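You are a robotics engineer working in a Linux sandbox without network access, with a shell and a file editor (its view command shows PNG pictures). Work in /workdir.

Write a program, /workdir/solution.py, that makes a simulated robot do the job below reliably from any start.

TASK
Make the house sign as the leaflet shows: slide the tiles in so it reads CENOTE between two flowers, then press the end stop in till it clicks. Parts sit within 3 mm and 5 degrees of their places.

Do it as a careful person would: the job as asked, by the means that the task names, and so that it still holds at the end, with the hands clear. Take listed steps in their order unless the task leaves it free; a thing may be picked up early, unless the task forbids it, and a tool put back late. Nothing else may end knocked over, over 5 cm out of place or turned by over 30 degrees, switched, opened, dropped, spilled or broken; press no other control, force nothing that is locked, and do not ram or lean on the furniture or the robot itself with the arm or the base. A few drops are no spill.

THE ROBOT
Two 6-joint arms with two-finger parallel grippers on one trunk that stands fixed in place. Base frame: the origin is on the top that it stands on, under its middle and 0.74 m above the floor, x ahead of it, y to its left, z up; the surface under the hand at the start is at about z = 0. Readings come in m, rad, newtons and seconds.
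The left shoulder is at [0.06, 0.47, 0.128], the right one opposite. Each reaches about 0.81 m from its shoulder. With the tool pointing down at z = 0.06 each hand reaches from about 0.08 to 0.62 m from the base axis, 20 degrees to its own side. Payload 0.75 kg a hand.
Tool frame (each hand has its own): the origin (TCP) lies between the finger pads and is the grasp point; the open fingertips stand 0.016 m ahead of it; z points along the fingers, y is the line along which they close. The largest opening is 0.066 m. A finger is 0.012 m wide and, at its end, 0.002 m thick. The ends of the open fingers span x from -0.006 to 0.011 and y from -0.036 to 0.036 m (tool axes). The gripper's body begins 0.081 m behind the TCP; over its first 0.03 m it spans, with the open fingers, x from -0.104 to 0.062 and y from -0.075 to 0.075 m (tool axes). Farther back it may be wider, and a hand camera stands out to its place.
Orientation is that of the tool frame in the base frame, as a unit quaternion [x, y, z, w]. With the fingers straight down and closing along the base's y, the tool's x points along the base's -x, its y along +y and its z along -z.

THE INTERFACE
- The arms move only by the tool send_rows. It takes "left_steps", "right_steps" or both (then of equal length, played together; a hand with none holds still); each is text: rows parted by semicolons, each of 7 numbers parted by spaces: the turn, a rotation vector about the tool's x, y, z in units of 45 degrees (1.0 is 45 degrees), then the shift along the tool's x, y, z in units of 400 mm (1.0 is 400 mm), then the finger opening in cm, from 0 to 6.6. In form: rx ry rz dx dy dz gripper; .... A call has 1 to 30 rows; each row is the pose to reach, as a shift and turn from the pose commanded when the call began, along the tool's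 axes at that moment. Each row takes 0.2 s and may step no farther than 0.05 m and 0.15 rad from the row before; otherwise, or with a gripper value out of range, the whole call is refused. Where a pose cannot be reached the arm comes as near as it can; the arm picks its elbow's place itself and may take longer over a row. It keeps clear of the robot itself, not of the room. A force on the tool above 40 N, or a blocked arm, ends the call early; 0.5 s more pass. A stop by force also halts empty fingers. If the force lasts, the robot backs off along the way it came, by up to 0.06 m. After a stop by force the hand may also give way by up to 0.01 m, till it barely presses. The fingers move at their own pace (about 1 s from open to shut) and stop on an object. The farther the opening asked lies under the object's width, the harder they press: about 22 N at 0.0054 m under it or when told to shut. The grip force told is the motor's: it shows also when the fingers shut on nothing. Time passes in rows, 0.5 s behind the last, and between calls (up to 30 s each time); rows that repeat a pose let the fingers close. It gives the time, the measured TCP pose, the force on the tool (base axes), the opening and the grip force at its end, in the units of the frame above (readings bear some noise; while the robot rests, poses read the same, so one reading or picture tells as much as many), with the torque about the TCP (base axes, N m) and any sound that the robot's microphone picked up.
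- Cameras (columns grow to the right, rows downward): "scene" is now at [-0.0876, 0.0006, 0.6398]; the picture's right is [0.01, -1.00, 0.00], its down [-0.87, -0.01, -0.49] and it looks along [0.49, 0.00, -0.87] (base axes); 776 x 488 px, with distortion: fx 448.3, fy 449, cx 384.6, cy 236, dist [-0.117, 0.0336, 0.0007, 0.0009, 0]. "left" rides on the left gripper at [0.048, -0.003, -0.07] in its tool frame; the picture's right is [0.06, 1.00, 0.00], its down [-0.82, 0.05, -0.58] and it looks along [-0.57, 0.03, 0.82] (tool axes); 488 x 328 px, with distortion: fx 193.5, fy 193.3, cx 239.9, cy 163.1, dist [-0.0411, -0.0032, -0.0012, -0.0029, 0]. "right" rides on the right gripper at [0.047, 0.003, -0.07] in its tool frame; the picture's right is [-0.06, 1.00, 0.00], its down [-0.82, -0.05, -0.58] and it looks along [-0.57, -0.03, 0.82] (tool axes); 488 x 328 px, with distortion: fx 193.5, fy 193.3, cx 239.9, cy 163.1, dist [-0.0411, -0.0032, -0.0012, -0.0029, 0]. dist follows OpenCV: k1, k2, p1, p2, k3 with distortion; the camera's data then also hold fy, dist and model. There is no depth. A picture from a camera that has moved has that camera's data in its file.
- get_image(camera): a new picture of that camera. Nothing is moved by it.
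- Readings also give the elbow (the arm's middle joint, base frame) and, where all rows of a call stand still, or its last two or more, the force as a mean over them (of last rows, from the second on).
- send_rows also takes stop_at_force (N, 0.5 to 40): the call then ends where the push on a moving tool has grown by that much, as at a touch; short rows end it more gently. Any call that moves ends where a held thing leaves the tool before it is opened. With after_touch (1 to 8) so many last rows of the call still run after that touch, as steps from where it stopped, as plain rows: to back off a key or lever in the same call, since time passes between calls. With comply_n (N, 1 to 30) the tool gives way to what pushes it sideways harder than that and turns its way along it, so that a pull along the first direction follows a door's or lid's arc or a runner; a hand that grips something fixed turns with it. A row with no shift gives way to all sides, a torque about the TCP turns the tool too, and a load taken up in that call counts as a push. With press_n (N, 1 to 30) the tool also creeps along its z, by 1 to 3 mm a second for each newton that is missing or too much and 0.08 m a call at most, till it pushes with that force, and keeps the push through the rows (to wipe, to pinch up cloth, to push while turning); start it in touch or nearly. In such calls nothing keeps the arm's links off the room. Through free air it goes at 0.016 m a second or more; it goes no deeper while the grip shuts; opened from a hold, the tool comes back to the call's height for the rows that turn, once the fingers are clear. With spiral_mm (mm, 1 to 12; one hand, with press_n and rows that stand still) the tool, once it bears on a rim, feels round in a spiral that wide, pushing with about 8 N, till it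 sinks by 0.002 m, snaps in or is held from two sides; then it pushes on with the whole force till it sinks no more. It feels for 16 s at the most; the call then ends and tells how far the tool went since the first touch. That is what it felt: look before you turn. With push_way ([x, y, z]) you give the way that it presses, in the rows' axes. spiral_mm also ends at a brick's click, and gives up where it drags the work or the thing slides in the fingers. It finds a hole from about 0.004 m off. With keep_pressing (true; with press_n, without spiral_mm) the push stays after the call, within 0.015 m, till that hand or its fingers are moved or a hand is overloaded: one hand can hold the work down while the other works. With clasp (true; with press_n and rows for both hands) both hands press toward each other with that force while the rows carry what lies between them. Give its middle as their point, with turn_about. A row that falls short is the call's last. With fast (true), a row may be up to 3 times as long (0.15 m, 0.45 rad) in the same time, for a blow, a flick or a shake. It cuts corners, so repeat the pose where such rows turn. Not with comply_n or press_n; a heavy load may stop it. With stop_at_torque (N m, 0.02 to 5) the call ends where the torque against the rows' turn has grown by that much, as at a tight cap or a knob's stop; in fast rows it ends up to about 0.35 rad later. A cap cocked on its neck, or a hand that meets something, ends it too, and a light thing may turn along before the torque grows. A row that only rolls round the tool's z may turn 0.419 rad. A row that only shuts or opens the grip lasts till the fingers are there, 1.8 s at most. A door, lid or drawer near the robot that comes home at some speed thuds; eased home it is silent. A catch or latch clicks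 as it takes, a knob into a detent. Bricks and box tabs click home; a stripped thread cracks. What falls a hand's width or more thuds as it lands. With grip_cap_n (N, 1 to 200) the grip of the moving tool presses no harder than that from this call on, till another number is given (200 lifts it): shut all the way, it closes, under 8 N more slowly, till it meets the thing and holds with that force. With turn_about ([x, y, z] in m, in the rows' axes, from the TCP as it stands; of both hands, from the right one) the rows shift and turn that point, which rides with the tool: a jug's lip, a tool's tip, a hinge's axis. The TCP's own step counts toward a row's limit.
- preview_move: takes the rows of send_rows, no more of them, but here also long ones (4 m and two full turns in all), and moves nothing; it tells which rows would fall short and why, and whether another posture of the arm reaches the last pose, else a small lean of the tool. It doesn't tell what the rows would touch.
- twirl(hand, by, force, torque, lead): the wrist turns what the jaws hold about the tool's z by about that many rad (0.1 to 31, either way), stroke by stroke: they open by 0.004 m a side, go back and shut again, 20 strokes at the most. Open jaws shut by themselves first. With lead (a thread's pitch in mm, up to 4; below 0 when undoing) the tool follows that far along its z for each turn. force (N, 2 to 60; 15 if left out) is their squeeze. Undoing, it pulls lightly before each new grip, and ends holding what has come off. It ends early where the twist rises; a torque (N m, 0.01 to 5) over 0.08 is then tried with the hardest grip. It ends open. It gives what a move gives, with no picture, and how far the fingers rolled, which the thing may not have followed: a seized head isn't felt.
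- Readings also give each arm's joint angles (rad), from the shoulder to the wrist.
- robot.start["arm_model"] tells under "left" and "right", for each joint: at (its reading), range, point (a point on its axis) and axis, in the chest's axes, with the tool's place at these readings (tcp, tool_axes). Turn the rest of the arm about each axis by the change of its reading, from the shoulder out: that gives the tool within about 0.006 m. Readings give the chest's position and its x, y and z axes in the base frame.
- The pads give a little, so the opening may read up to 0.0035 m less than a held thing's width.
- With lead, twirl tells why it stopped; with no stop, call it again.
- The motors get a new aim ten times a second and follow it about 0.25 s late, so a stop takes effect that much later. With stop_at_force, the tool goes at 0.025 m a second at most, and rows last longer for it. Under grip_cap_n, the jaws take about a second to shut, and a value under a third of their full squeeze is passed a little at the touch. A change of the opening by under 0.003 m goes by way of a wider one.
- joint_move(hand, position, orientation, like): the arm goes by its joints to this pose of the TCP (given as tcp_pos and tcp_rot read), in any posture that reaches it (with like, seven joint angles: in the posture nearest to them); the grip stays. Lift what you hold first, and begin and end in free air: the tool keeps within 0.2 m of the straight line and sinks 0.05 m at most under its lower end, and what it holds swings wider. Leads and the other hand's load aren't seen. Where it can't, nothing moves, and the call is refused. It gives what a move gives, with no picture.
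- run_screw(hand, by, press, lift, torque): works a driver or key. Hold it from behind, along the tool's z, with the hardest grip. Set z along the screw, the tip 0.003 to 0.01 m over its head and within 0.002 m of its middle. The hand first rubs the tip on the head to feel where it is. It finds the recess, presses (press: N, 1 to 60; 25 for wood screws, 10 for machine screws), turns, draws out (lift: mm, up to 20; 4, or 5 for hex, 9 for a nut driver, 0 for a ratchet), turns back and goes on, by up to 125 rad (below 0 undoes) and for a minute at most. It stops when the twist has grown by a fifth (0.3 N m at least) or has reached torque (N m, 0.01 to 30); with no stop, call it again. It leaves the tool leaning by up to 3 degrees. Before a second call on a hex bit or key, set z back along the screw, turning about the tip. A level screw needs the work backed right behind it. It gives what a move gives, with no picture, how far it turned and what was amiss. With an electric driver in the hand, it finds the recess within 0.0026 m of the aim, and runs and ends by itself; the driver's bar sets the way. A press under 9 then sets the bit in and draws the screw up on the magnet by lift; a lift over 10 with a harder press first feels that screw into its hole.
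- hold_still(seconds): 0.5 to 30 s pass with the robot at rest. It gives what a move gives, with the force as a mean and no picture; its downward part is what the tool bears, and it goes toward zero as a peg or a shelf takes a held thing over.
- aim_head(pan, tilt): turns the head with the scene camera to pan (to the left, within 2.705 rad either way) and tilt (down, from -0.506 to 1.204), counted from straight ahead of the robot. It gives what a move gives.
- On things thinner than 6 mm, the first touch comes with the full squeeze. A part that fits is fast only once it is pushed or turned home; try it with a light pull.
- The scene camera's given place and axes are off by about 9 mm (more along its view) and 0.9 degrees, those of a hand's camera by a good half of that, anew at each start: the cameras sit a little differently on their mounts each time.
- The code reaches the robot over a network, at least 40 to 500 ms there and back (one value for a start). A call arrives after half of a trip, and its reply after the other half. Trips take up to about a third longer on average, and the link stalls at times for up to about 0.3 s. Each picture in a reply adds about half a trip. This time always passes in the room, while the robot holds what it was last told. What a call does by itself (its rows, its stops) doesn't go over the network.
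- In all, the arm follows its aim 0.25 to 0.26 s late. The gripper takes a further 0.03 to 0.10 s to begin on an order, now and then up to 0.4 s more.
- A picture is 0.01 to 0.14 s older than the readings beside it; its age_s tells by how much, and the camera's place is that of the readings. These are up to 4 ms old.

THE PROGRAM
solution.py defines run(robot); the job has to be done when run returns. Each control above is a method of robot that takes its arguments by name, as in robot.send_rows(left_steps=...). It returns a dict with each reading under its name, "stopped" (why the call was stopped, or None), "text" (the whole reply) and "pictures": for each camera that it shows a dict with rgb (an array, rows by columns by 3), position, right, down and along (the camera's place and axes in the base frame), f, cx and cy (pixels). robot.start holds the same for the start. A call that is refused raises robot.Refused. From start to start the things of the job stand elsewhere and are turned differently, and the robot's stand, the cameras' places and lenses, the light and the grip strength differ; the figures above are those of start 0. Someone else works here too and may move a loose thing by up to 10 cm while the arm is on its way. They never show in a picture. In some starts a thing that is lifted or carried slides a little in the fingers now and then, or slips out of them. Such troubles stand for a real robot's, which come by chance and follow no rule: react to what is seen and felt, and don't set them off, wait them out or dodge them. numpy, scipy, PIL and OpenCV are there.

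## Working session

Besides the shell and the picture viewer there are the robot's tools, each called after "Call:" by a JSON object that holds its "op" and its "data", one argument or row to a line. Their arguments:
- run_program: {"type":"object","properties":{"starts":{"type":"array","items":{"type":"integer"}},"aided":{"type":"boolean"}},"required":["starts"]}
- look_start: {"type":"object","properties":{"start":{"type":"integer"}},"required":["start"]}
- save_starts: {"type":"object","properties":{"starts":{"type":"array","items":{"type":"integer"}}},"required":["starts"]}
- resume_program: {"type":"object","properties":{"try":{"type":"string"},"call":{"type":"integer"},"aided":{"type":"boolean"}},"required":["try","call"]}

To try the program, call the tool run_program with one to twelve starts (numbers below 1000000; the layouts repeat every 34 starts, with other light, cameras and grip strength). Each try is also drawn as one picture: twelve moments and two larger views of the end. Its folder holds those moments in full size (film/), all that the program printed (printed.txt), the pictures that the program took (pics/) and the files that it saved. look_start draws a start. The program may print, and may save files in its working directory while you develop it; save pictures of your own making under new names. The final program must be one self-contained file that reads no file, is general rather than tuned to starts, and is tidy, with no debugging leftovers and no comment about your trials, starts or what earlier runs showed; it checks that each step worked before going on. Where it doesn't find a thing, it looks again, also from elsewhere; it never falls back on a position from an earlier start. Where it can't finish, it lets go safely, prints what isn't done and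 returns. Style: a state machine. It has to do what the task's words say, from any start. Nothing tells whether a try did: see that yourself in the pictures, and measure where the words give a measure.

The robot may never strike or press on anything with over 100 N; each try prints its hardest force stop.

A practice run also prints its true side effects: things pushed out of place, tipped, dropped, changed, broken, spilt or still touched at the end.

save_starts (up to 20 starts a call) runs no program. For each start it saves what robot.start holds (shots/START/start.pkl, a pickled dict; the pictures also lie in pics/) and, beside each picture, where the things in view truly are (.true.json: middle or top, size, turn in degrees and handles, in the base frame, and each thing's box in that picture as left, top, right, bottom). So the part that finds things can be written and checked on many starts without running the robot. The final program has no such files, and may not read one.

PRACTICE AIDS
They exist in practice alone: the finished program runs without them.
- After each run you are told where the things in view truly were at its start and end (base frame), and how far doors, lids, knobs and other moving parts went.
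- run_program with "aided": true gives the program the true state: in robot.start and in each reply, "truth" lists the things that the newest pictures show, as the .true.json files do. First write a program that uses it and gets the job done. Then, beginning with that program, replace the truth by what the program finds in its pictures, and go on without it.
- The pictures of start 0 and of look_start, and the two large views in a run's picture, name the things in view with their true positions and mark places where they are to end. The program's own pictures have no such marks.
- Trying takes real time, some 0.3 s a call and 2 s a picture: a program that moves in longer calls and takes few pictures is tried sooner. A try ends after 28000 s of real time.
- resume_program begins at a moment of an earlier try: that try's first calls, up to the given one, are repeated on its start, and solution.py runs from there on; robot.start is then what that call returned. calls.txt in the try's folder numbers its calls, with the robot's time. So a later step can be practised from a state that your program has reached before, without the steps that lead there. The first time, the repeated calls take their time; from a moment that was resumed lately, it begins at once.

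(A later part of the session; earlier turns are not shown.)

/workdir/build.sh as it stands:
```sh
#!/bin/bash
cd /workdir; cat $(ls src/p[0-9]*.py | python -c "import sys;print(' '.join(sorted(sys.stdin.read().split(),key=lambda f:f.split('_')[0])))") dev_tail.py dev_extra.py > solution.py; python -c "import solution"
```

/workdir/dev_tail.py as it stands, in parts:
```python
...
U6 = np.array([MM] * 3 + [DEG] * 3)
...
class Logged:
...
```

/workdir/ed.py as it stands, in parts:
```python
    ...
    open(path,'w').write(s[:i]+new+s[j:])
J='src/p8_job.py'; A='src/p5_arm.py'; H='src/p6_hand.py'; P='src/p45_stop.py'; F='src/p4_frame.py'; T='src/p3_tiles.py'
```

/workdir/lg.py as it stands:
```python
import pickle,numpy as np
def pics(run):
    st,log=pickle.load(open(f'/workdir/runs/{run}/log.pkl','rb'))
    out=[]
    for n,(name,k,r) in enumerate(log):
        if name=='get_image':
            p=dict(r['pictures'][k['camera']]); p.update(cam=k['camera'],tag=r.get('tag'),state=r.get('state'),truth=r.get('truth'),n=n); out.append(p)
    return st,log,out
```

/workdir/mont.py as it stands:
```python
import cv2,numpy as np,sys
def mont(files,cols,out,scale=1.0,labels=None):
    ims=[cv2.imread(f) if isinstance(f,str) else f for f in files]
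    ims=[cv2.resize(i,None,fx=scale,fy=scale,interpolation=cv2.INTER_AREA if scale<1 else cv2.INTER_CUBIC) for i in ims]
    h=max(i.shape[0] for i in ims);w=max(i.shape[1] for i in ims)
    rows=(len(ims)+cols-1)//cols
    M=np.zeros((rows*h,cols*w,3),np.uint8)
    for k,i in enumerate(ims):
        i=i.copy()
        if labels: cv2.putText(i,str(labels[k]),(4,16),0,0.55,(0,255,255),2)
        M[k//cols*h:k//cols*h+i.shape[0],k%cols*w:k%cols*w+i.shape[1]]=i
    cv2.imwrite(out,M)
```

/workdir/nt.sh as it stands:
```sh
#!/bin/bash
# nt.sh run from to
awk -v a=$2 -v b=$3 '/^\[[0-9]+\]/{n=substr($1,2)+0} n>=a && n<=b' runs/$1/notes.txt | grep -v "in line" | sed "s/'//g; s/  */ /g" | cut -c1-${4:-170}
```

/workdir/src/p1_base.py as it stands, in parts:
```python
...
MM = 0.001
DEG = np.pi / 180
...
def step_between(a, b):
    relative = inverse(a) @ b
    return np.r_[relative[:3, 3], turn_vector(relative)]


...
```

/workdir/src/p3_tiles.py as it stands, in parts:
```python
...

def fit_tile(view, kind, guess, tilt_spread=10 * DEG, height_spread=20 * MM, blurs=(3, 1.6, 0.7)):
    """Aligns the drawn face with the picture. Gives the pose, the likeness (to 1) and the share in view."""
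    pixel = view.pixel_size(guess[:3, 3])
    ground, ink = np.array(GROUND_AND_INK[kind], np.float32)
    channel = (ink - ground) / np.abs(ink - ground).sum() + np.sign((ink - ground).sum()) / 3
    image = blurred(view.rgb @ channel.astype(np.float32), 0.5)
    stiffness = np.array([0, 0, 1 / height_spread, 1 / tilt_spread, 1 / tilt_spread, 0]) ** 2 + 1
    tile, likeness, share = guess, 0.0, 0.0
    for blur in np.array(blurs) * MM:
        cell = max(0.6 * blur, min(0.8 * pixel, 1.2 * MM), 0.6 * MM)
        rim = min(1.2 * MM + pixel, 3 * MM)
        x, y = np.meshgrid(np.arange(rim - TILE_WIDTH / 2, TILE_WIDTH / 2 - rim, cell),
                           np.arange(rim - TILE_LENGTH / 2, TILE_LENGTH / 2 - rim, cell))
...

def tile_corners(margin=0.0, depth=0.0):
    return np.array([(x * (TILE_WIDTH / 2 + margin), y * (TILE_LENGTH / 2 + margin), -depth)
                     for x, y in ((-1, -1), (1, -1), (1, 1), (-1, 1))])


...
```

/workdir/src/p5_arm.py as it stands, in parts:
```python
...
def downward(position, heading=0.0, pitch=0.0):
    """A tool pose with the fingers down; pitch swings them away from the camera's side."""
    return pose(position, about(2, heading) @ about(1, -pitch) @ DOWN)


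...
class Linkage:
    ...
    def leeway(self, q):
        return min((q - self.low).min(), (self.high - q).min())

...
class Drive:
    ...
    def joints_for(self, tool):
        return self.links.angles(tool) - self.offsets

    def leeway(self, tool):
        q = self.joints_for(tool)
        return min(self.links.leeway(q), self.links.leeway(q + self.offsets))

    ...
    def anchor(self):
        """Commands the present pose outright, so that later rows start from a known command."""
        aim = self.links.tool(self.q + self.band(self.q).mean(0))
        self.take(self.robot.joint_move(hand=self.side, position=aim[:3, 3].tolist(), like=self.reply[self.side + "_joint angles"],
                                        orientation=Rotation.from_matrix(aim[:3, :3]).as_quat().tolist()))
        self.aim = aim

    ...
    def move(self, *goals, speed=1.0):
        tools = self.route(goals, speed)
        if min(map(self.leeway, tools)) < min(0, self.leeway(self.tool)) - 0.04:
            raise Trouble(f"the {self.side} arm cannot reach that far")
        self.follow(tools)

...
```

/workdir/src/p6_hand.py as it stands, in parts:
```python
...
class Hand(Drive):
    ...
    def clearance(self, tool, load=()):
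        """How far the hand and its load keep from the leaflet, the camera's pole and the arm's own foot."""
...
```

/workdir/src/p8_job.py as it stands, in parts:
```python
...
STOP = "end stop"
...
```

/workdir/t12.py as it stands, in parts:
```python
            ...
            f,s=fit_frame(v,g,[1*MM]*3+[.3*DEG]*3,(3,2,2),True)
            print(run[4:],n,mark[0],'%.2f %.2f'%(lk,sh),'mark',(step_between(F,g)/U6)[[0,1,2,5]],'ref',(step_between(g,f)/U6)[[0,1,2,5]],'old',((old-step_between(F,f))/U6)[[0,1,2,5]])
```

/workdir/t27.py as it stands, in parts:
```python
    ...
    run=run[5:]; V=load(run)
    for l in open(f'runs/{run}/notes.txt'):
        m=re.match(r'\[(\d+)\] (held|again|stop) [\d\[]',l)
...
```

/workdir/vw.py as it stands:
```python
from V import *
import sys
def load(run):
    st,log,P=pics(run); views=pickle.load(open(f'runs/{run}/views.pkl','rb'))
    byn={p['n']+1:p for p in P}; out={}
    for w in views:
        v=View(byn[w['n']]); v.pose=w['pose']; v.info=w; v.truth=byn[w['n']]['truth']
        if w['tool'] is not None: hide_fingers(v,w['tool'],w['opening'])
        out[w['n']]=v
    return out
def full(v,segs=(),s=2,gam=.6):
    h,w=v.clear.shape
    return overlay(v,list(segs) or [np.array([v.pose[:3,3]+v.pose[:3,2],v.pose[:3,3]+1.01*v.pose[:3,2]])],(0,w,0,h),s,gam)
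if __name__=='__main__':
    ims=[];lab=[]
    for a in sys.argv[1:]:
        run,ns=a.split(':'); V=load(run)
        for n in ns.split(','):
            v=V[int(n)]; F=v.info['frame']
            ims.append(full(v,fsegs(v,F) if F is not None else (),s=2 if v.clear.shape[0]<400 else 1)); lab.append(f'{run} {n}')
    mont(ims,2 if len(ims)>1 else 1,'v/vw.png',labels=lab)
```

View /workdir/v/vw.png

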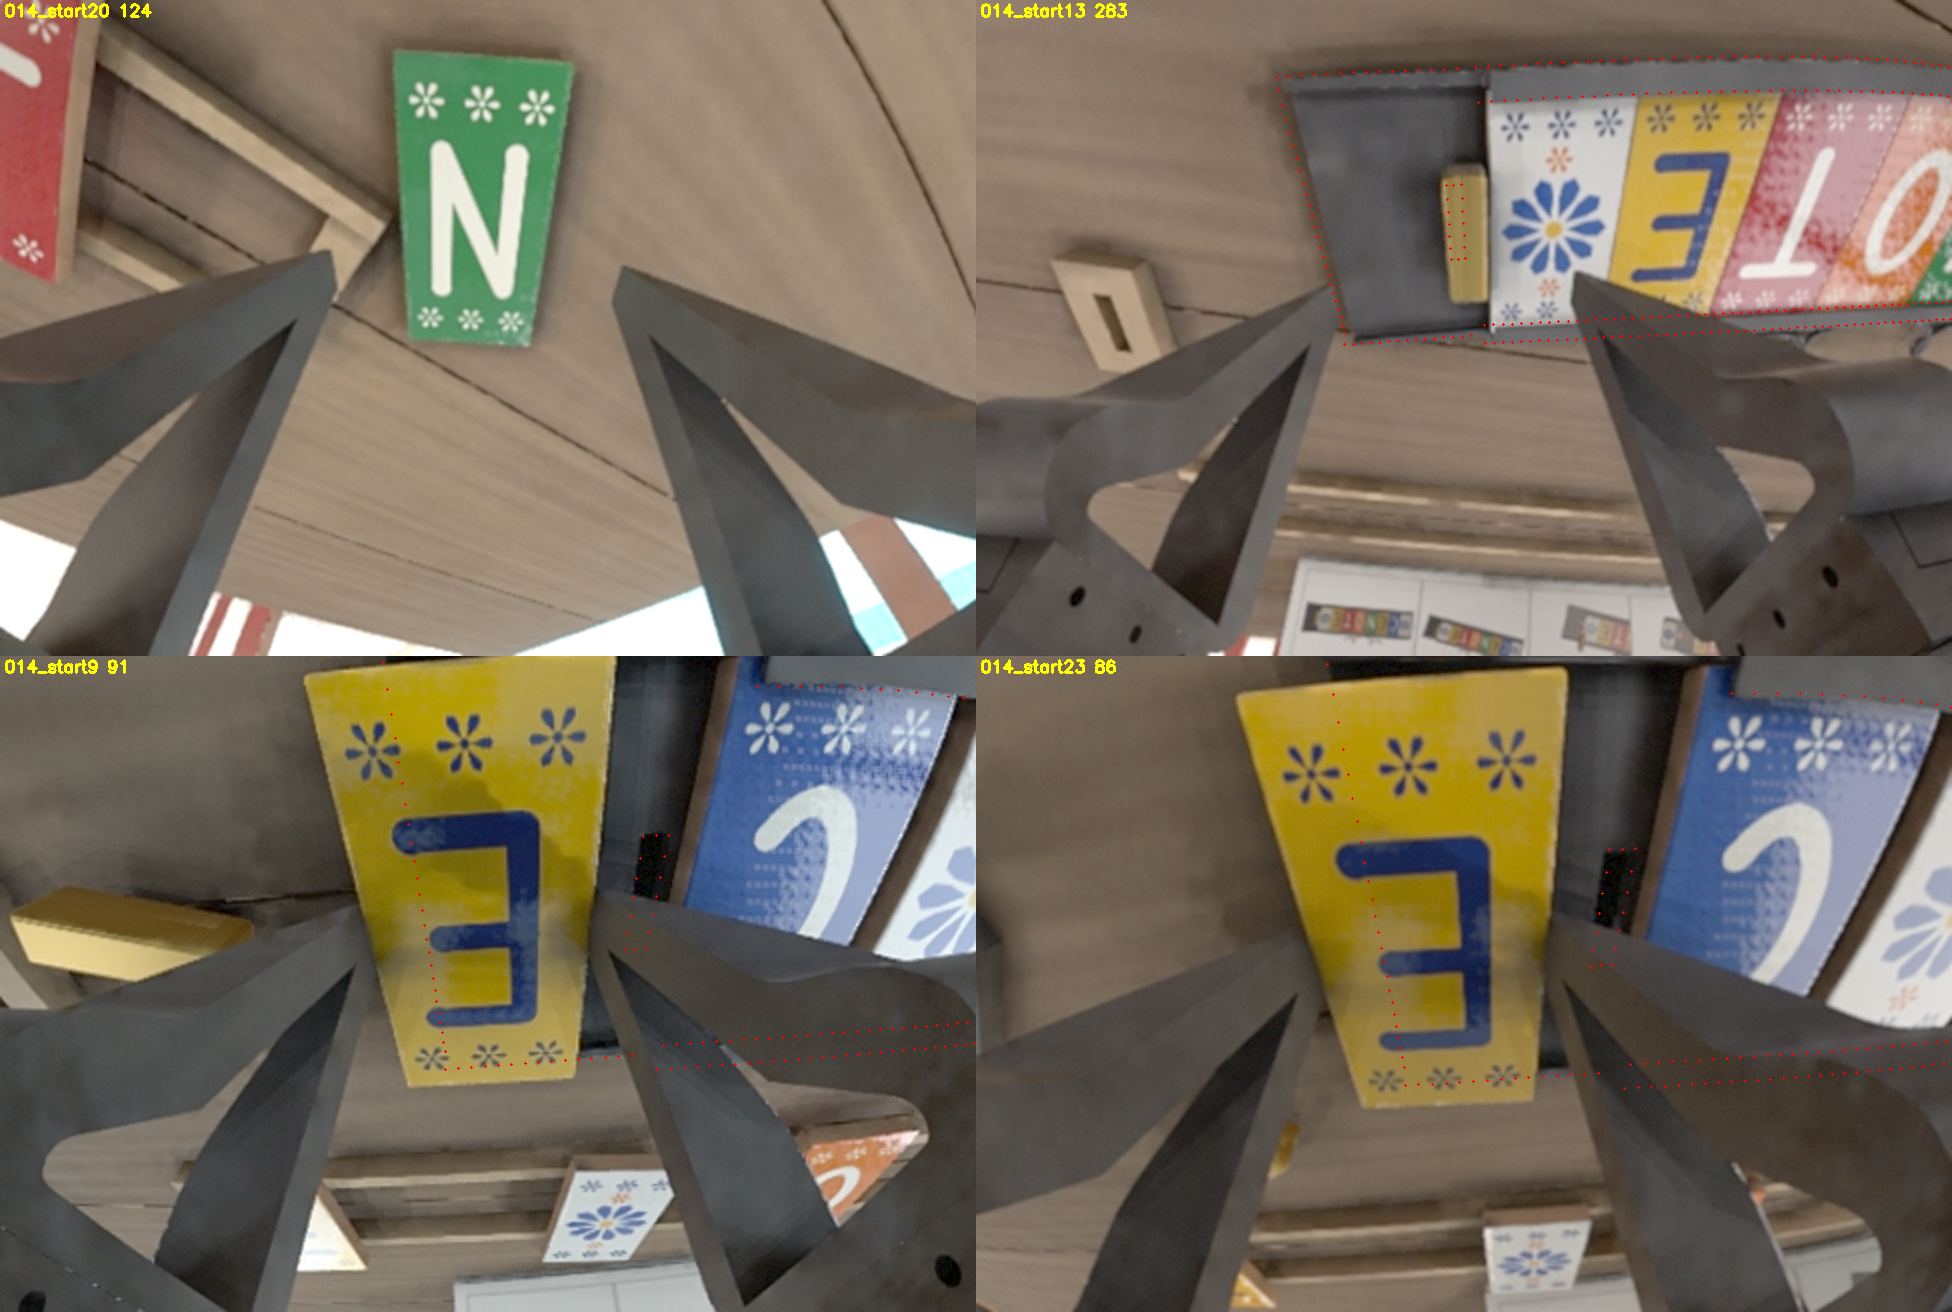

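```bash
cd /workdir && cat > t31.py <<'E'
from V import *
import re,sys
np.set_printoptions(precision=1,suppress=True,linewidth=200)
for s in (9,16,23):
    st,log=pickle.load(open(f'runs/014_start{s}/log.pkl','rb'))
    N=open(f'runs/014_start{s}/notes.txt').read()
    for m in re.finditer(r'\[(\d+)\] above \[(.*)\]\n(?:.*\n)?\[(\d+)\] (down.*|TROUBLE.*force)',N):
        i=int(m[3])-1; n,k,r=log[i]
        side='right' if 'right_steps' in k else 'left'
        if side=='left': continue
        p=next(log[j][2] for j in range(i-1,0,-1) if log[j][0]=='send_rows')
        rows=np.array([[float(x) for x in a.split()] for a in k[side+'_steps'].split(';')])
        print(s,i+1,'STOP' if 'TROUBLE' in m[4] else 'ok  ','dz',rows[:,5]*400,'dx',rows[:,3]*400,'moved',(np.array(r['right_tcp_pos'])-p['right_tcp_pos'])/MM,'F',r['right_force'], m[4][5:30] if 'down' in m[4] else '')
E
python t31.py | head -24
```

```text
9 49 ok   dz [ 4.6 11.9 14.8 16.  16.  11.7] dx [1.7 1.8 1.8 1.8 1.8 0.2] moved [ 0.3  0.3 -8.1] F [-1.2, -5.5, 12.5] [-0.1   0.1   0.69  0.11 
9 70 ok   dz [ 5.2 12.1 14.8 15.9 15.9 11.7] dx [2.2 2.5 2.6 2.7 2.7 0.5] moved [ 0.1  1.2 -7.8] F [3.9, 1.3, 14.9] [-1.03  0.07  0.34  0.15 
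9 92 STOP dz [ 4.5 11.8 14.8 15.9 15.9 11.7] dx [1.9 2.1 2.2 2.2 2.2 0.6] moved [ 0.   0.1 -6.1] F [1.5, -1.2, 3.5] 
9 109 ok   dz [ 4.2 11.6 14.6 15.8 15.8 11.6] dx [1.7 2.  2.2 2.2 2.2 0. ] moved [ 0.4  0.3 -6.6] F [-2.5, -5.2, 14.9] [-0.21  0.53  2.48  0.18 
9 147 ok   dz [ 4.2 11.8 14.9 16.1 16.1 11.8] dx [1.6 2.2 2.5 2.6 2.6 0.4] moved [-0.4  0.8 -7.3] F [-0.5, -2.6, 20.6] [-0.89  0.21  2.06 -0.01 
9 168 ok   dz [ 4.  11.6 14.7 15.9 15.9 11.7] dx [1.8 2.2 1.9 1.9 1.9 0.5] moved [ 0.5  0.4 -8.1] F [-3.9, -4.8, 12.0] [-0.54  0.57  1.24 -0.   
9 220 ok   dz [ 4.1 11.7 14.7 15.9 15.9 11.7] dx [1.5 2.1 2.4 2.5 2.5 0.3] moved [ 0.4  0.  -7.4] F [-6.3, -9.5, 21.1] [-0.16  0.83  1.85  0.02 
9 242 STOP dz [ 4.2 11.7 14.7 15.9 15.9 11.7] dx [-1.2 -1.8 -2.2 -2.3 -2.3 -0.2] moved [ 0.2  0.6 -6.3] F [1.1, 0.1, 2.0] 
9 264 ok   dz [ 5.3 12.1 14.8 15.9 15.9 11.7] dx [-1.6 -1.9 -2.  -2.1 -2.1 -0.3] moved [ 0.1  0.2 -5.8] F [-2.6, -6.2, 20.2] [ 0.07  0.27  2.27  0.09 
9 284 ok   dz [ 5.5 12.2 14.9 16.  16.  11.7] dx [1.9 2.  2.1 2.1 2.1 0.3] moved [ 0.8  0.7 -7.5] F [0.8, 0.1, 15.8] [-0.67  0.72  0.44  0.01 
9 319 ok   dz [ 5.6  9.4 13.2 14.7 15.3 15.3 10.1] dx [1.5 1.6 1.4 1.5 1.5 1.5 0.2] moved [ 0.4 -0.4 -9.5] F [-1.7, -1.8, -0.1] [ 0.24  0.48  1.26  0.   
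16 49 ok   dz [ 3.5 11.  14.  15.2 15.2 11.9] dx [1.2 1.2 1.3 1.3 1.3 0.2] moved [ 1.   0.8 -9.8] F [0.9, -2.6, 8.8] [-1.07  0.84 -0.68  0.25 
16 81 STOP dz [ 4.1 11.2 14.  15.2 15.2 11.9] dx [1.2 1.4 1.5 1.6 1.6 0.2] moved [ 0.3 -0.2 -7.2] F [2.1, -0.5, 6.3] 
16 101 ok   dz [ 3.2 10.9 14.  15.2 15.2 11.9] dx [1.2 1.3 1.4 1.4 1.4 0.1] moved [ 0.2 -0.6 -9.4] F [-0.5, 3.1, 9.0] [0.19 0.26 0.06 0.07 0.25
16 123 ok   dz [ 3.2 10.8 13.9 15.1 15.1 11.9] dx [-1.3 -1.5 -1.3 -1.3 -1.3 -0.1] moved [ 0.6  1.5 -6.6] F [-0.7, -4.6, 22.9] [-1.97  0.81  2.65  0.31 
16 164 ok   dz [ 4.  11.1 14.  15.2 15.2 11.9] dx [2.  2.1 2.1 1.7 1.7 0.3] moved [ 1.5  2.2 -7.3] F [-4.2, -4.7, 23.6] [-1.59  1.32  1.27  0.14 
16 185 ok   dz [ 3.3 10.9 13.9 15.2 15.2 11.9] dx [1.2 1.7 1.9 2.  2.  0.3] moved [ 0.9  1.3 -7.9] F [-5.8, -9.8, 24.1] [-1.44  1.31  1.33  0.19 
16 228 ok   dz [ 4.  11.1 14.  15.1 15.1 11.9] dx [1.4 1.6 1.6 1.7 1.7 0.3] moved [ 1.3  0.9 -7.1] F [-4.2, -7.5, 12.8] [-1.24  1.32  1.39  0.27 
16 250 STOP dz [ 3.2 10.8 13.9 15.1 15.1 11.9] dx [-1.4 -1.6 -1.3 -1.4 -1.4 -0.2] moved [ 0.5 -0.4 -7.3] F [-1.1, -1.7, 3.3] 
16 270 STOP dz [ 3.7 11.2 14.2 15.5 15.5 12.2] dx [-1.7 -1.8 -1.8 -1.8 -1.8 -0.4] moved [-0.5 -0.9 -6.5] F [-1.7, -1.0, 2.0] 
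16 290 STOP dz [ 4.  11.1 14.  15.1 15.1 11.9] dx [-1.5 -1.5 -1.5 -1.5 -1.5 -0.2] moved [ 0.3  0.2 -6.5] F [-1.0, -1.9, 2.3] 
16 312 STOP dz [ 3.2 10.8 13.9 15.1 15.1 11.9] dx [-1.1 -1.7 -1.9 -2.  -2.  -0.1] moved [-0.3  0.  -6.8] F [-1.0, -1.6, 1.7] 
16 335 STOP dz [ 4.5 11.3 14.  15.1 15.1 11.9] dx [-1.4 -1.4 -1.4 -1.5 -1.5 -0.2] moved [ 0.7  0.6 -6.6] F [-2.2, -2.2, 2.4] 
16 354 STOP dz [ 3.9 11.2 14.1 15.2 15.2 12. ] dx [-1.7 -1.6 -1.6 -1.6 -1.6 -0.4] moved [ 1.5  0.5 -6.8] F [-2.9, -2.1, 2.8] 
```

```bash
cd /workdir && show(){ for n in $(grep "TROUBLE.*$2" runs/014_start$1/notes.txt | sed 's/\[\([0-9]*\)\].*/\1/' | head -$3); do ./nt.sh 014_start$1 $((n-$4)) $n 110 | grep -v TEXT; echo; done; }; show 19 "not between" 3 2; show 19 "cannot reach" 1 7; show 21 "not between" 1 2; show 26 "do not hold" 1 4; show 9 "lie flat" 1 6
```

```text
[250] held 0.45 [ -2.99 -14.31 5.08 -8.12 7.17 21.48]
[250] held 0.30 [-1.99 -0.58 3.08 10.99 4.96 5.79]
[250] held 0.33 [ 3.57 -8.65 5.33 -19.7 -6.48 -10.36]
[250] held 0.00 [ -2.89 -6.45 12.11 -10.19 1.57 8.73]
[250] held 0.25 [-5.2 -3.29 5.69 14.76 7.09 12.97]
[250] held 0.00 [ -1.88 -14.66 12.28 -19.32 1.25 11.12]
[250] held 0.45 [ 6.01 -27.7 11.38 -16.28 0.01 -6.2 ]
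[250] held 0.00 [ 5.45 -22.55 -3.1 16.15 4.73 5.87]
[250] held 0.00 [ 4.19 -44.47 20.2 -23.02 3.52 13.47]
[250] TROUBLE the part is not between the fingers
[250] == recover 6 left 518.80

[265] held 0.42 [ 3.12 -29.06 12.89 -15.93 -0.87 5.02]
[265] held 0.35 [-2.72 -3.3 4.3 7.5 5.41 6.22]
[265] held 0.36 [ -1.03 12.9 -8.15 -14.01 1.84 -7.47]
[265] held 0.00 [ 3.61 -5.43 13.07 -7.3 0.37 -22.6 ]
[265] held 0.43 [-11.7 -0.87 8.59 3.05 6.53 6.84]
[265] held 0.00 [ 2.73 -23.18 15.88 -19.3 -0.96 -9.8 ]
[265] held 0.39 [ 4.29 -14.05 4.38 -11.45 4.68 -11.06]
[265] held 0.00 [ 4.66 -25.31 -0.16 13.93 4.54 6.36]
[265] held 0.46 [ 4.26 -29.37 10.61 -18.42 5.79 -1.45]
[265] TROUBLE the part is not between the fingers
[265] == recover 6 left 566.10

[280] held 0.00 [-6.11 0.13 0.49 -1.33 -0.4 4.91]
[280] held 0.32 [ -0.26 -11.04 7.05 13.26 3.09 -4.06]
[280] held 0.70 [-0.52 8.4 -7.93 -6.22 -0.17 -1.4 ]
[280] held 0.37 [ 2.08 -2.99 5.59 -6.23 1.93 5.23]
[280] held 0.00 [-3.22 3.58 3.54 11.28 -1.2 -6.84]
[280] held 0.00 [ 1.71 -27.5 17.63 -16.94 4.73 5.41]
[280] held 0.70 [ 0.18 1.4 -5.85 -3.83 0.22 -0.21]
[280] held 0.33 [ 3.59 -5.56 6.3 4.53 16.22 2.81]
[280] held 0.00 [ -6.26 -19.45 6.09 -18.48 -3.35 26.93]
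[280] TROUBLE the part is not between the fingers
[280] == recover 6 left 614.00

[371] grasp miss [-1.33 -0.16 3.54]
[372] grasp miss [-1.31 -0.3 3.51]
[373] grasp miss [-0.93 -0.22 3.43]
[376] gripped 13.60 21.90
[378] held stop 0.9939757 [ 0.25 -0.24 1.11 1.45 0.03 0.24]
[378] held stop 0.9941502 [ 0.23 -0.33 1.51 0.05 0.03 0.23]
[378] held 0.9941502 [ 0.23 -0.33 1.51 0.05 0.03 0.23]
[378] == insert_stop 8 right 810.60
[378] TROUBLE the right arm cannot reach that far
[378] == recover 8 right 810.60

[180] held 0.46 [-2.49 3.05 -5.78 -4.1 7.54 21.84]
[180] held 0.41 [-1.55 4.49 -7.86 8.93 7.17 29. ]
[180] held 0.87 [ 0.24 -0.36 -7.21 -23.78 0.88 0.22]
[180] landmark 0.94 [ 0.02 -0.67 -1.38 0. 0. -0.14]
[180] frame {rim: (2, 1.0), end: (2, 1.0), slot: (22, 0.55), lip: (6, 0.67)} [ 0.92 -0.13 0.05 0.03 -0.01 0.06
[182] held 0.57 [-1.81 -9.33 1.88 0.55 -1.46 -2.19]
[182] held 0.69 [-11.02 -41. 17.43 -7.23 -13.36 2.43]
[182] held 0.52 [-0.69 -2.89 0.95 -4.65 0.8 2.64]
[182] held 0.46 [ -3.25 -2.65 5.02 0.06 -10.7 -23.85]
[182] held 0.00 [-11.86 -38.79 16.83 -2.43 -14.5 10.48]
[182] held 0.45 [-0.14 12.46 -1.48 -9.99 -1.62 1.33]
[182] held 0.00 [ -9.68 -38.48 15.78 -9.32 -4.37 -1.39]
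[182] held 0.69 [ -9.84 -39.86 14.69 1.62 -5.66 -24.74]
[182] held 0.48 [ 12.77 52.84 -31.22 -0.88 0.2 -1.7 ]
[182] TROUBLE the part is not between the fingers
[182] == recover 4 right 367.10

[211] spot E 1.00 1.00 [-0.58 -1.82 2.03 1.23 -0.37 -0.02]
[212] grasp miss [-1.11 -1.17 1.87]
[213] grasp miss [-1.31 0.89 0.49]
[215] gripped 38.00 0.10
[215] TROUBLE the fingers do not hold the part
[215] == recover 6 right 411.70

[167] above [-0.18 0.11 9.27 0.11 0.06 -0.11]
[168] down [-0.54 0.57 1.24 -0. 0.41 0.34]
[171] held 0.94 [-0.11 0.18 -0.22 -1.6 -0.35 0.06]
[171] laid [-0.66 0.74 1.22 -1.6 0.05 0.41] tip [41.36 1.63 0.16]
[171] TROUBLE the tile does not lie flat in the mouth
[171] == recover 4 right 327.00
```

```bash
cd /workdir && cat > vs.py <<'E'
from vw import *
ims=[];lab=[]
for a in sys.argv[1:]:
    run,ns=a.split(':'); V=load(run)
    for n in ns.split(','):
        v=V[int(n)]; im=(255*np.clip(v.rgb[...,::-1]/230,0,1)**.75).astype(np.uint8)
        ims.append(cv2.resize(im,(460,310))); lab.append(f'{run[4:]} {n}')
mont(ims,3,'v/vw.png',labels=lab)
E
python vs.py 014_start19:250,265,280 014_start21:180,182 014_start26:211,217,219 014_start9:171; ./nt.sh 014_start19 240 250 120 | grep -v held; ./nt.sh 014_start19 362 371 140;  ./nt.sh 014_start26 208 222 140
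```

```text
[240] shove 1.00 -0.33 0.09 [-1.6, 5.7, -1.8]
[241] == push_tile 5 left 501.80
[242] frame {rim: (115, 0.98), end: (31, 0.97), slot: (32, 1.0), lip: (77, 0.94)} [-0.58 0.37 1.28 -0.02 -0.12 -0.09]
[242] spot T 0.99 0.87 [-0.84 -0.13 1.5 0.62 1.19 -0.03]
[242] in channel [-31.26 -0.54 0.22 0.62 1.19 0.06]
[242] == choose 6 left 501.80
[242] == fetch_tile 6 left 501.80
[242] plan E 3.57 left [ 0. 32. 0.] False
[244] spot E 0.99 1.00 [ 0.16 -2.59 -0.33 0.24 -0.23 -0.23]
[245] grasp miss [-0.7 0.69 -0.72]
[247] gripped 47.10 21.70
[247] == lay_tile 6 left 510.10
[250] TROUBLE the part is not between the fingers
[250] == recover 6 left 518.80
[364] frame {rim: (106, 0.97), end: (40, 0.97), slot: (32, 1.0), lip: (58, 1.0)} [ 0.02 0.38 -0.24 -0.02 -0.13 -0.15]
[364] spot * 0.97 0.75 [-0.02 0.44 0.18 -0.17 -0.13 -0.28]
[364] in channel [-33.04 -0.03 0.42 -0.17 -0.14 -0.12]
[364] == survey 8 left 776.00
[366] survey 8 [169.92 119.07 10.7 0. 0. 97.82] 
end stop [ 299.08 -384.31 19.01 0.02 0.26 -87.88]
[366] == choose 8 left 780.90
[366] == inspect_stop 8 left 780.90
[368] stop [ 300.35 -383.67 18.95 -0.3 0.63 -89.79] [-0. -0.01 1. ] [ 1.27 0.65 -0.06]
[368] == fetch_stop 8 right 794.00
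[368] plan stop 2.91 right 0 -20.00 1 [169.92 119.07 19.7 0. 0. 97.82]
[370] again 0.9826612 [ 0.09 -1.48 -0.05 0.12 -0.28 0.11]
[371] grasp miss [-1.33 -0.16 3.54]
[208] == push_tile 5 right 401.50
[209] frame {rim: (116, 1.0), end: (30, 1.0), slot: (32, 1.0), lip: (78, 0.81)} [-0.32 0.3 0.13 0.25 0.05 -0.02]
[209] spot T 0.99 0.86 [1.43 0.72 0.41 0.26 0.06 0.57]
[209] in channel [-29.25 0.41 0.28 0.26 0.06 0.6 ]
[209] == choose 6 right 401.50
[209] == fetch_tile 6 right 401.50
[209] plan E 1.08 right [0. 8. 0.] False
[211] spot E 1.00 1.00 [-0.58 -1.82 2.03 1.23 -0.37 -0.02]
[212] grasp miss [-1.11 -1.17 1.87]
[213] grasp miss [-1.31 0.89 0.49]
[215] gripped 38.00 0.10
[215] TROUBLE the fingers do not hold the part
[215] == recover 6 right 411.70
[217] == survey 6 right 413.70
[219] survey 6 [ 267.23 -232. 10.29 0. 0. -69.8 ] 
E [453.15 -23.99 17.34 -0.04 -0.06 -93.34] 
* [ 448.29 -182.8 18.39 0.1 -0.06 -89.1 ] 
end stop [ 371.01 -414.13 19.02 -0.49 0.08 -133.76]
[219] == choose 6 right 418.80
[219] == fetch_tile 6 right 418.80
[219] plan E 1.38 right [ 12.56 -0. -179.56] False
[222] spot E 1.00 1.00 [-0.02 -2.09 1.69 0.24 -0.05 -0.17]Traceback (most recent call last):
  File "/workdir/vs.py", line 6, in <module>
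    v=V[int(n)]; im=(255*np.clip(v.rgb[...,::-1]/230,0,1)**.75).astype(np.uint8)
      ~^^^^^^^^
KeyError: 217
```

View /workdir/v/vw.png

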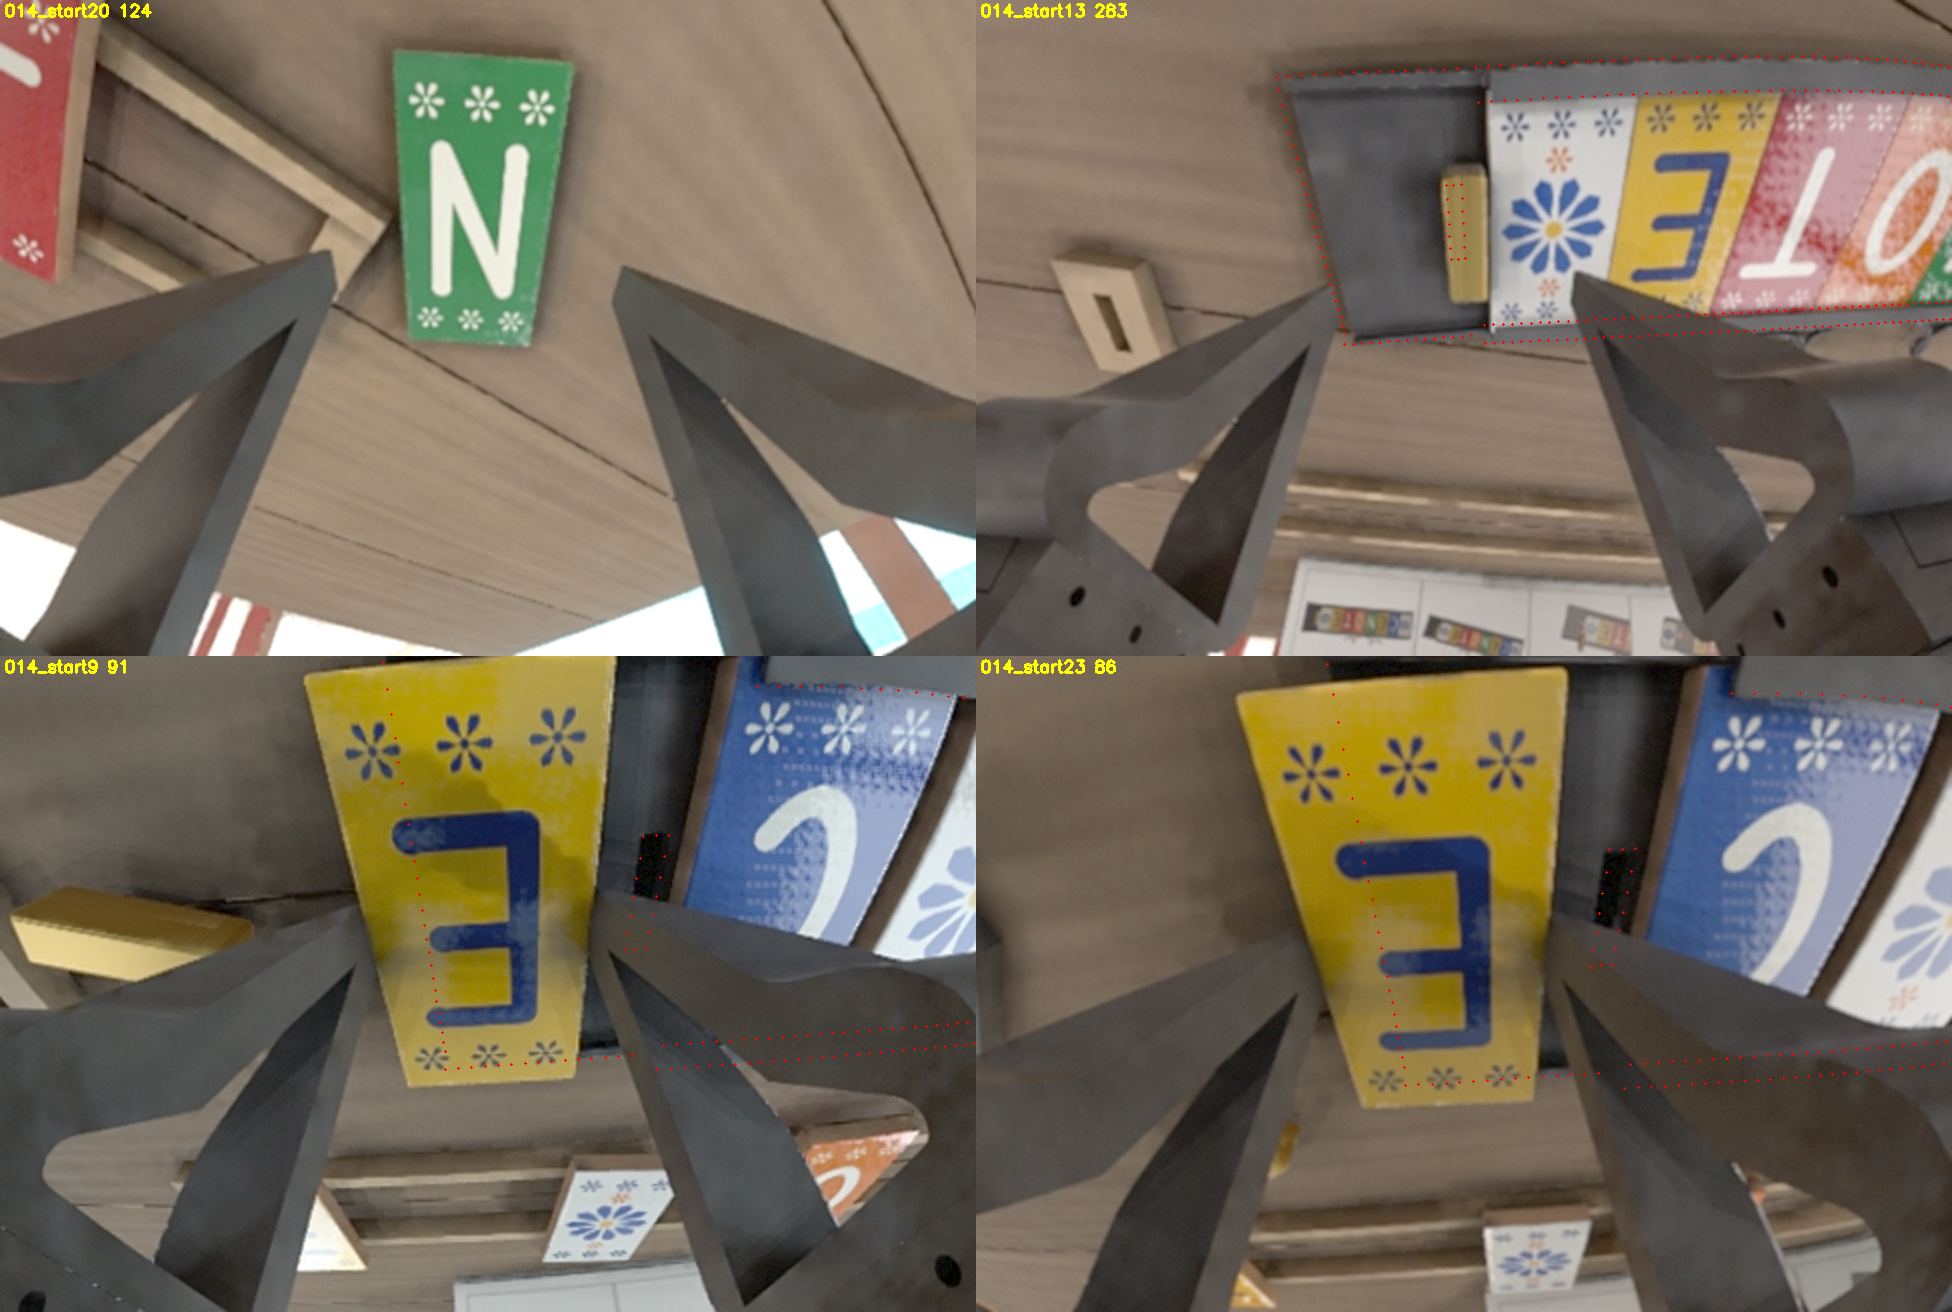

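```bash
cd /workdir && python vs.py 014_start19:244,250,265,280 014_start21:180,182 014_start26:211,222 014_start9:171; python - <<'E'
from vw import *
for run,ns in (('014_start19',(244,250,265,280)),('014_start21',(180,182))):
    V=load(run)
    for n in ns: print(run,n,[(t['centre'],t['tilt']) for t in V[n].truth if 'tile' in t['name'] and np.linalg.norm(np.array(t['centre'])[:2]-V[n].info['tool'][:2,3])<.05])
E
grep "plan [A-Z*]\|TROUBLE" runs/014_start19/notes.txt | cut -c1-90 | head -40;  grep "plan [A-Z*]\|TROUBLE" runs/014_start21/notes.txt | cut -c1-90 | head -40
```

```text
014_start19 244 [([0.433, -0.002, 0.015], 13)]
014_start19 250 [([0.164, 0.162, 0.04], 0)]
014_start19 265 [([0.164, 0.162, 0.043], 0)]
014_start19 280 [([0.162, 0.161, 0.036], 4)]
014_start21 180 [([0.246, -0.111, 0.033], 24)]
014_start21 182 [([0.247, -0.111, 0.021], 2)]
[36] plan * 3.73 right [0. 0. 0.] True
[41] TROUBLE the right arm stopped short (stopped in row 26 (right hand): the held thing l
[46] plan * 0.94 left [0. 0. 0.] False
[52] TROUBLE the left arm stopped short (stopped in row 8 (left hand): the held thing left
[58] plan * 0.96 left [0. 0. 0.] False
[77] plan C 0.50 left [0. 0. 0.] False
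[101] plan E 3.40 right [  -0.   -0. -180.] True
[120] plan E 0.25 left [  -0.   -0. -180.] False
[126] TROUBLE the left arm stopped short (stopped in row 13 (left hand): the held thing le
[131] plan E 0.22 left [  -0.   -0. -180.] False
[144] plan N 0.80 left [0. 0. 0.] False
[163] plan O 3.77 right [0. 0. 0.] True
[186] plan O 0.24 left [  -0.   -0. -180.] False
[194] TROUBLE the left arm stopped short (stopped in row 12 (left hand): the held thing le
[200] plan O 0.69 left [0. 0. 0.] False
[221] plan T 0.23 left [  -0.   -0. -180.] False
[242] plan E 3.57 left [ 0. 32.  0.] False
[250] TROUBLE the part is not between the fingers
[257] plan E 3.56 left [ 0. 32.  0.] False
[265] TROUBLE the part is not between the fingers
[272] plan E 3.57 left [ 0. 32.  0.] False
[280] TROUBLE the part is not between the fingers
[281] TROUBLE the left arm stopped short (stopped in row 18 (left hand): the held thing le
[286] plan E 0.28 left [0. 0. 0.] False
[310] plan * 4.22 right [0. 0. 0.] True
[331] plan * 0.22 left [  -0.   -0. -180.] False
[378] TROUBLE the right arm cannot reach that far
[397] TROUBLE the right arm cannot reach that far
[417] TROUBLE the right arm cannot reach that far
[437] TROUBLE the right arm cannot reach that far
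[456] TROUBLE the right arm cannot reach that far
[35] plan * 0.13 right [0. 0. 0.] False
[53] plan C 3.39 left [0. 0. 0.] True
[68] plan C 0.18 right [0. 0. 0.] False
[89] plan E 1.03 right [  -0.   -0. -180.] False
[109] plan N 3.44 left [0. 0. 0.] True
[120] TROUBLE the left arm stopped short (stopped in row 9 (left hand): the held thing lef
[125] plan N 3.45 left [0. 0. 0.] True
[134] TROUBLE the left arm stopped short (stopped in row 20 (left hand): the held thing le
[139] plan N 0.22 right [0. 0. 0.] False
[144] TROUBLE the right arm stopped short (stopped in row 9 (right hand): the held thing l
[150] plan N 0.65 right [0. 0. 0.] False
[173] plan O 1.87 right [ 0. 16.  0.] False
[182] TROUBLE the part is not between the fingers
[187] plan O 1.90 right [ 0. 16.  0.] False
[194] TROUBLE the right arm stopped short (stopped in row 13 (right hand): the held thing 
[199] plan O 0.15 right [0. 0. 0.] False
[212] plan T 4.09 left [  -0.   -0. -180.] True
[231] plan T 0.22 right [0. 0. 0.] False
[254] plan E 3.40 left [0. 0. 0.] True
[272] plan E 0.20 right [0. 0. 0.] False
[294] plan * 0.14 right [0. 0. 0.] False
```

View /workdir/v/vw.png

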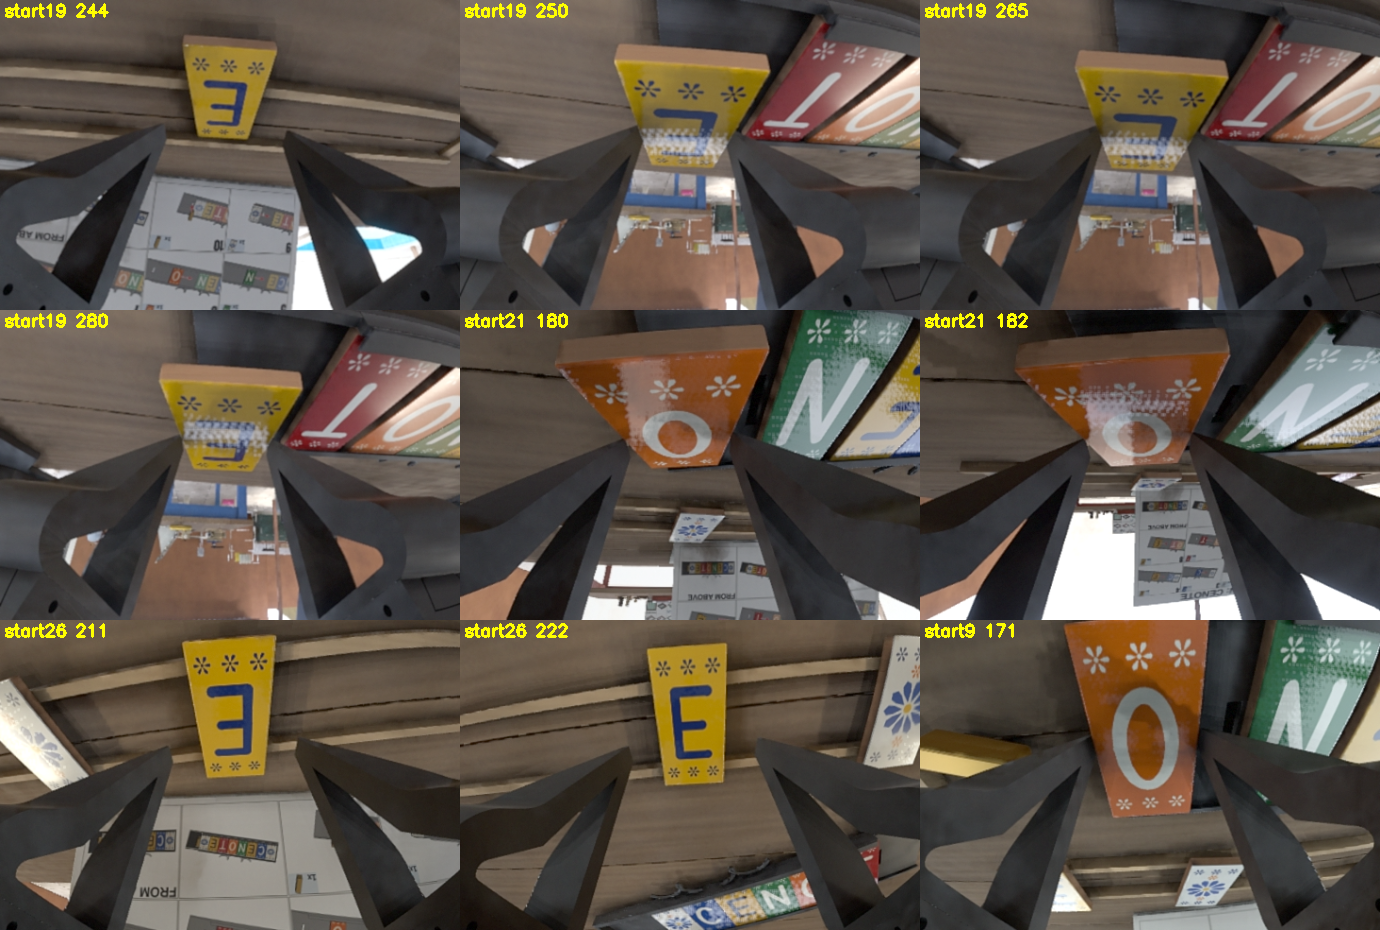

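```bash
cd /workdir && cat > t32.py <<'E'
from vw import *
import re
src=open('src/p3_tiles.py').read(); i=src.index('def fit_tile'); j=src.index('def tile_corners')
exec(src[i:j].replace('def fit_tile','def fit_chroma').replace("channel = (ink - ground) / np.abs(ink - ground).sum() + np.sign((ink - ground).sum()) / 3","channel = ink - ground - (ink - ground).mean(); channel = channel/np.abs(channel).sum()"))
rows=[]
for run in ('014_start19','014_start21','014_start9','014_start16'):
    V=load(run); seen=set()
    for l in open(f'runs/{run}/notes.txt'):
        m=re.match(r'\[(\d+)\] held (\d\S+) \[',l)
        if m and m[1] not in seen and V[int(m[1])].info['kind']!=STOP:
            seen.add(m[1]); v=V[int(m[1])]; E=v.info['tool']@v.info['hold']; k=v.info['kind']
            a=fit_tile(v,k,E); b=fit_chroma(v,k,E)
            if a[1]<.86: print(run,m[1],k,'%.2f %.2f'%(a[1],b[1]),step_between(E,a[0])/U6,step_between(E,b[0])/U6)
            else: rows.append((k,a[1],b[1],*(step_between(a[0],b[0])/U6)))
for k in '*CENOT':
    r=np.array([x[1:] for x in rows if x[0]==k]); print(k,len(r),r.mean(0),r.std(0)[2:],r.min(0)[:2])
E
OMP_NUM_THREADS=1 python t32.py; cat > stats.py <<'E'
import sys,re,glob,numpy as np
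np.set_printoptions(precision=2,suppress=True,linewidth=200)
for key in ('grasp miss','above','down','laid','in channel'):
    R=[]
    for f in glob.glob(f'runs/{sys.argv[1]}_start*/notes.txt'):
        st=''
        for l in open(f):
            if '== ' in l: st=l.split()[2]
            m=re.match(r'\[\d+\] '+key+r' \[([^\]]*)\]',l)
            if m and st in('fetch_tile','lay_tile','push_tile'): R.append([float(x) for x in m[1].split()])
    R=np.array(R); print(key,len(R),'\n p2 ',np.percentile(R,2,0),'\n p50',np.median(R,0),'\n p98',np.percentile(R,98,0))
E
python stats.py 014
```

```text
014_start19 250 E 0.45 0.82 [ -2.99 -14.31   5.08  -8.12   7.17  21.48] [-0.03 -0.66 -1.58 -0.34  0.04 -0.11]
014_start19 265 E 0.42 0.85 [  3.12 -29.06  12.89 -15.93  -0.87   5.02] [-0.02 -0.77 -0.72  0.36  0.55 -0.1 ]
014_start19 280 E 0.00 0.00 [-6.11  0.13  0.49 -1.33 -0.4   4.91] [  2.73 -27.18  14.52  -9.75   3.14   3.18]
014_start21 180 O 0.46 0.30 [-2.49  3.05 -5.78 -4.1   7.54 21.84] [ -4.42 -11.4   14.02  -8.05   7.13  19.94]
014_start21 182 O 0.57 0.70 [-1.81 -9.33  1.88  0.55 -1.46 -2.19] [-0.16  1.45 -0.74 -0.92 -0.97 -0.06]
* 27 [ 0.9   0.72  0.01  0.04 -0.21  0.26  0.22  0.04] [0.03 0.16 0.23 0.37 0.22 0.05] [0.86 0.69]
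C 17 [ 0.97  0.94 -0.   -0.06  0.04  0.05 -0.04 -0.04] [0.03 0.04 0.21 0.41 0.24 0.04] [0.94 0.92]
E 43 [0.94 0.95 0.01 0.05 0.37 0.05 0.41 0.03] [0.05 0.17 0.12 0.28 0.14 0.09] [0.91 0.92]
N 18 [ 0.98  0.94  0.   -0.1   0.08  0.19 -0.41  0.04] [0.03 0.08 0.31 0.47 0.34 0.04] [0.96 0.91]
O 12 [ 0.97  0.93 -0.   -0.15  0.35 -0.23 -0.15 -0.02] [0.04 0.06 0.16 0.37 0.31 0.07] [0.94 0.92]
T 21 [ 0.98  0.9  -0.04 -0.06 -0.02 -0.03 -0.28 -0.05] [0.04 0.07 0.12 0.34 0.33 0.07] [0.94 0.88]
grasp miss 220 
 p2  [ -1.61  -1.74 -11.14] 
 p50 [-0.06 -0.06  0.56] 
 p98 [1.61 1.37 2.87]
above 103 
 p2  [-0.55 -0.48  7.53 -0.33 -0.24 -0.26] 
 p50 [-0.03  0.09  8.74 -0.02 -0.01 -0.01] 
 p98 [0.43 0.79 9.67 0.25 0.19 0.29]
down 89 
 p2  [-2.16 -0.99 -0.05 -0.32 -0.12 -0.3 ] 
 p50 [-0.38  0.26  1.31  0.05  0.17  0.04] 
 p98 [0.85 1.55 2.98 0.45 0.63 0.5 ]
laid 89 
 p2  [-2.71 -1.09 -0.4  -0.97 -0.78 -0.32] 
 p50 [-0.5   0.37  0.91 -0.14 -0.14  0.04] 
 p98 [0.89 1.66 2.16 0.69 0.61 0.71]
in channel 105 
 p2  [-33.1   -0.66  -0.87  -1.29  -1.2   -1.03] 
 p50 [-29.68   0.13   0.23  -0.13  -0.13   0.  ] 
 p98 [18.55  0.76  1.29  0.56  1.15  0.75]
```

```bash
cd /workdir && cat > dev_probe.py <<'E'
def run(robot):
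    global _R
    _R = Logged(robot); h = Hand(robot, 'right'); rng = np.random.default_rng(1); out = []
    h.anchor(); h.move(downward((0.2, -0.33, 0.1)))
    sh = h.links.shoulder
    while len(out) < 900:
        r, a = rng.uniform(.08, .19), rng.uniform(-20, 100) * DEG
        t = downward((sh[0] + r * np.cos(a), sh[1] + r * np.sin(a), rng.uniform(.02, .09)), rng.uniform(-180, 180) * DEG, rng.uniform(-40, 40) * DEG)
        if h.leeway(t) < 0.0 or not -0.025 < h.clearance(t) < 0.04: continue
        s = step_between(h.aim, t); op = rng.choice([0, 1.4, 4.8, 6.6])
        text = " ".join(f"{v:.6f}" for v in (*s[3:] / (45 * DEG), *s[:3] / 0.4, op))
        try: rep = robot.preview_move(right_steps=text)['text']
        except Exception as e: rep = 'REF ' + str(e)
        out.append((t, op, h.clearance(t), h.leeway(t), h.joints_for(t), rep))
    pickle.dump((sh, out), open('probe.pkl', 'wb'))
E
cp dev_probe.py dev_extra.py; ./build.sh; : > dev_extra.py
```

```text
(no output)
```

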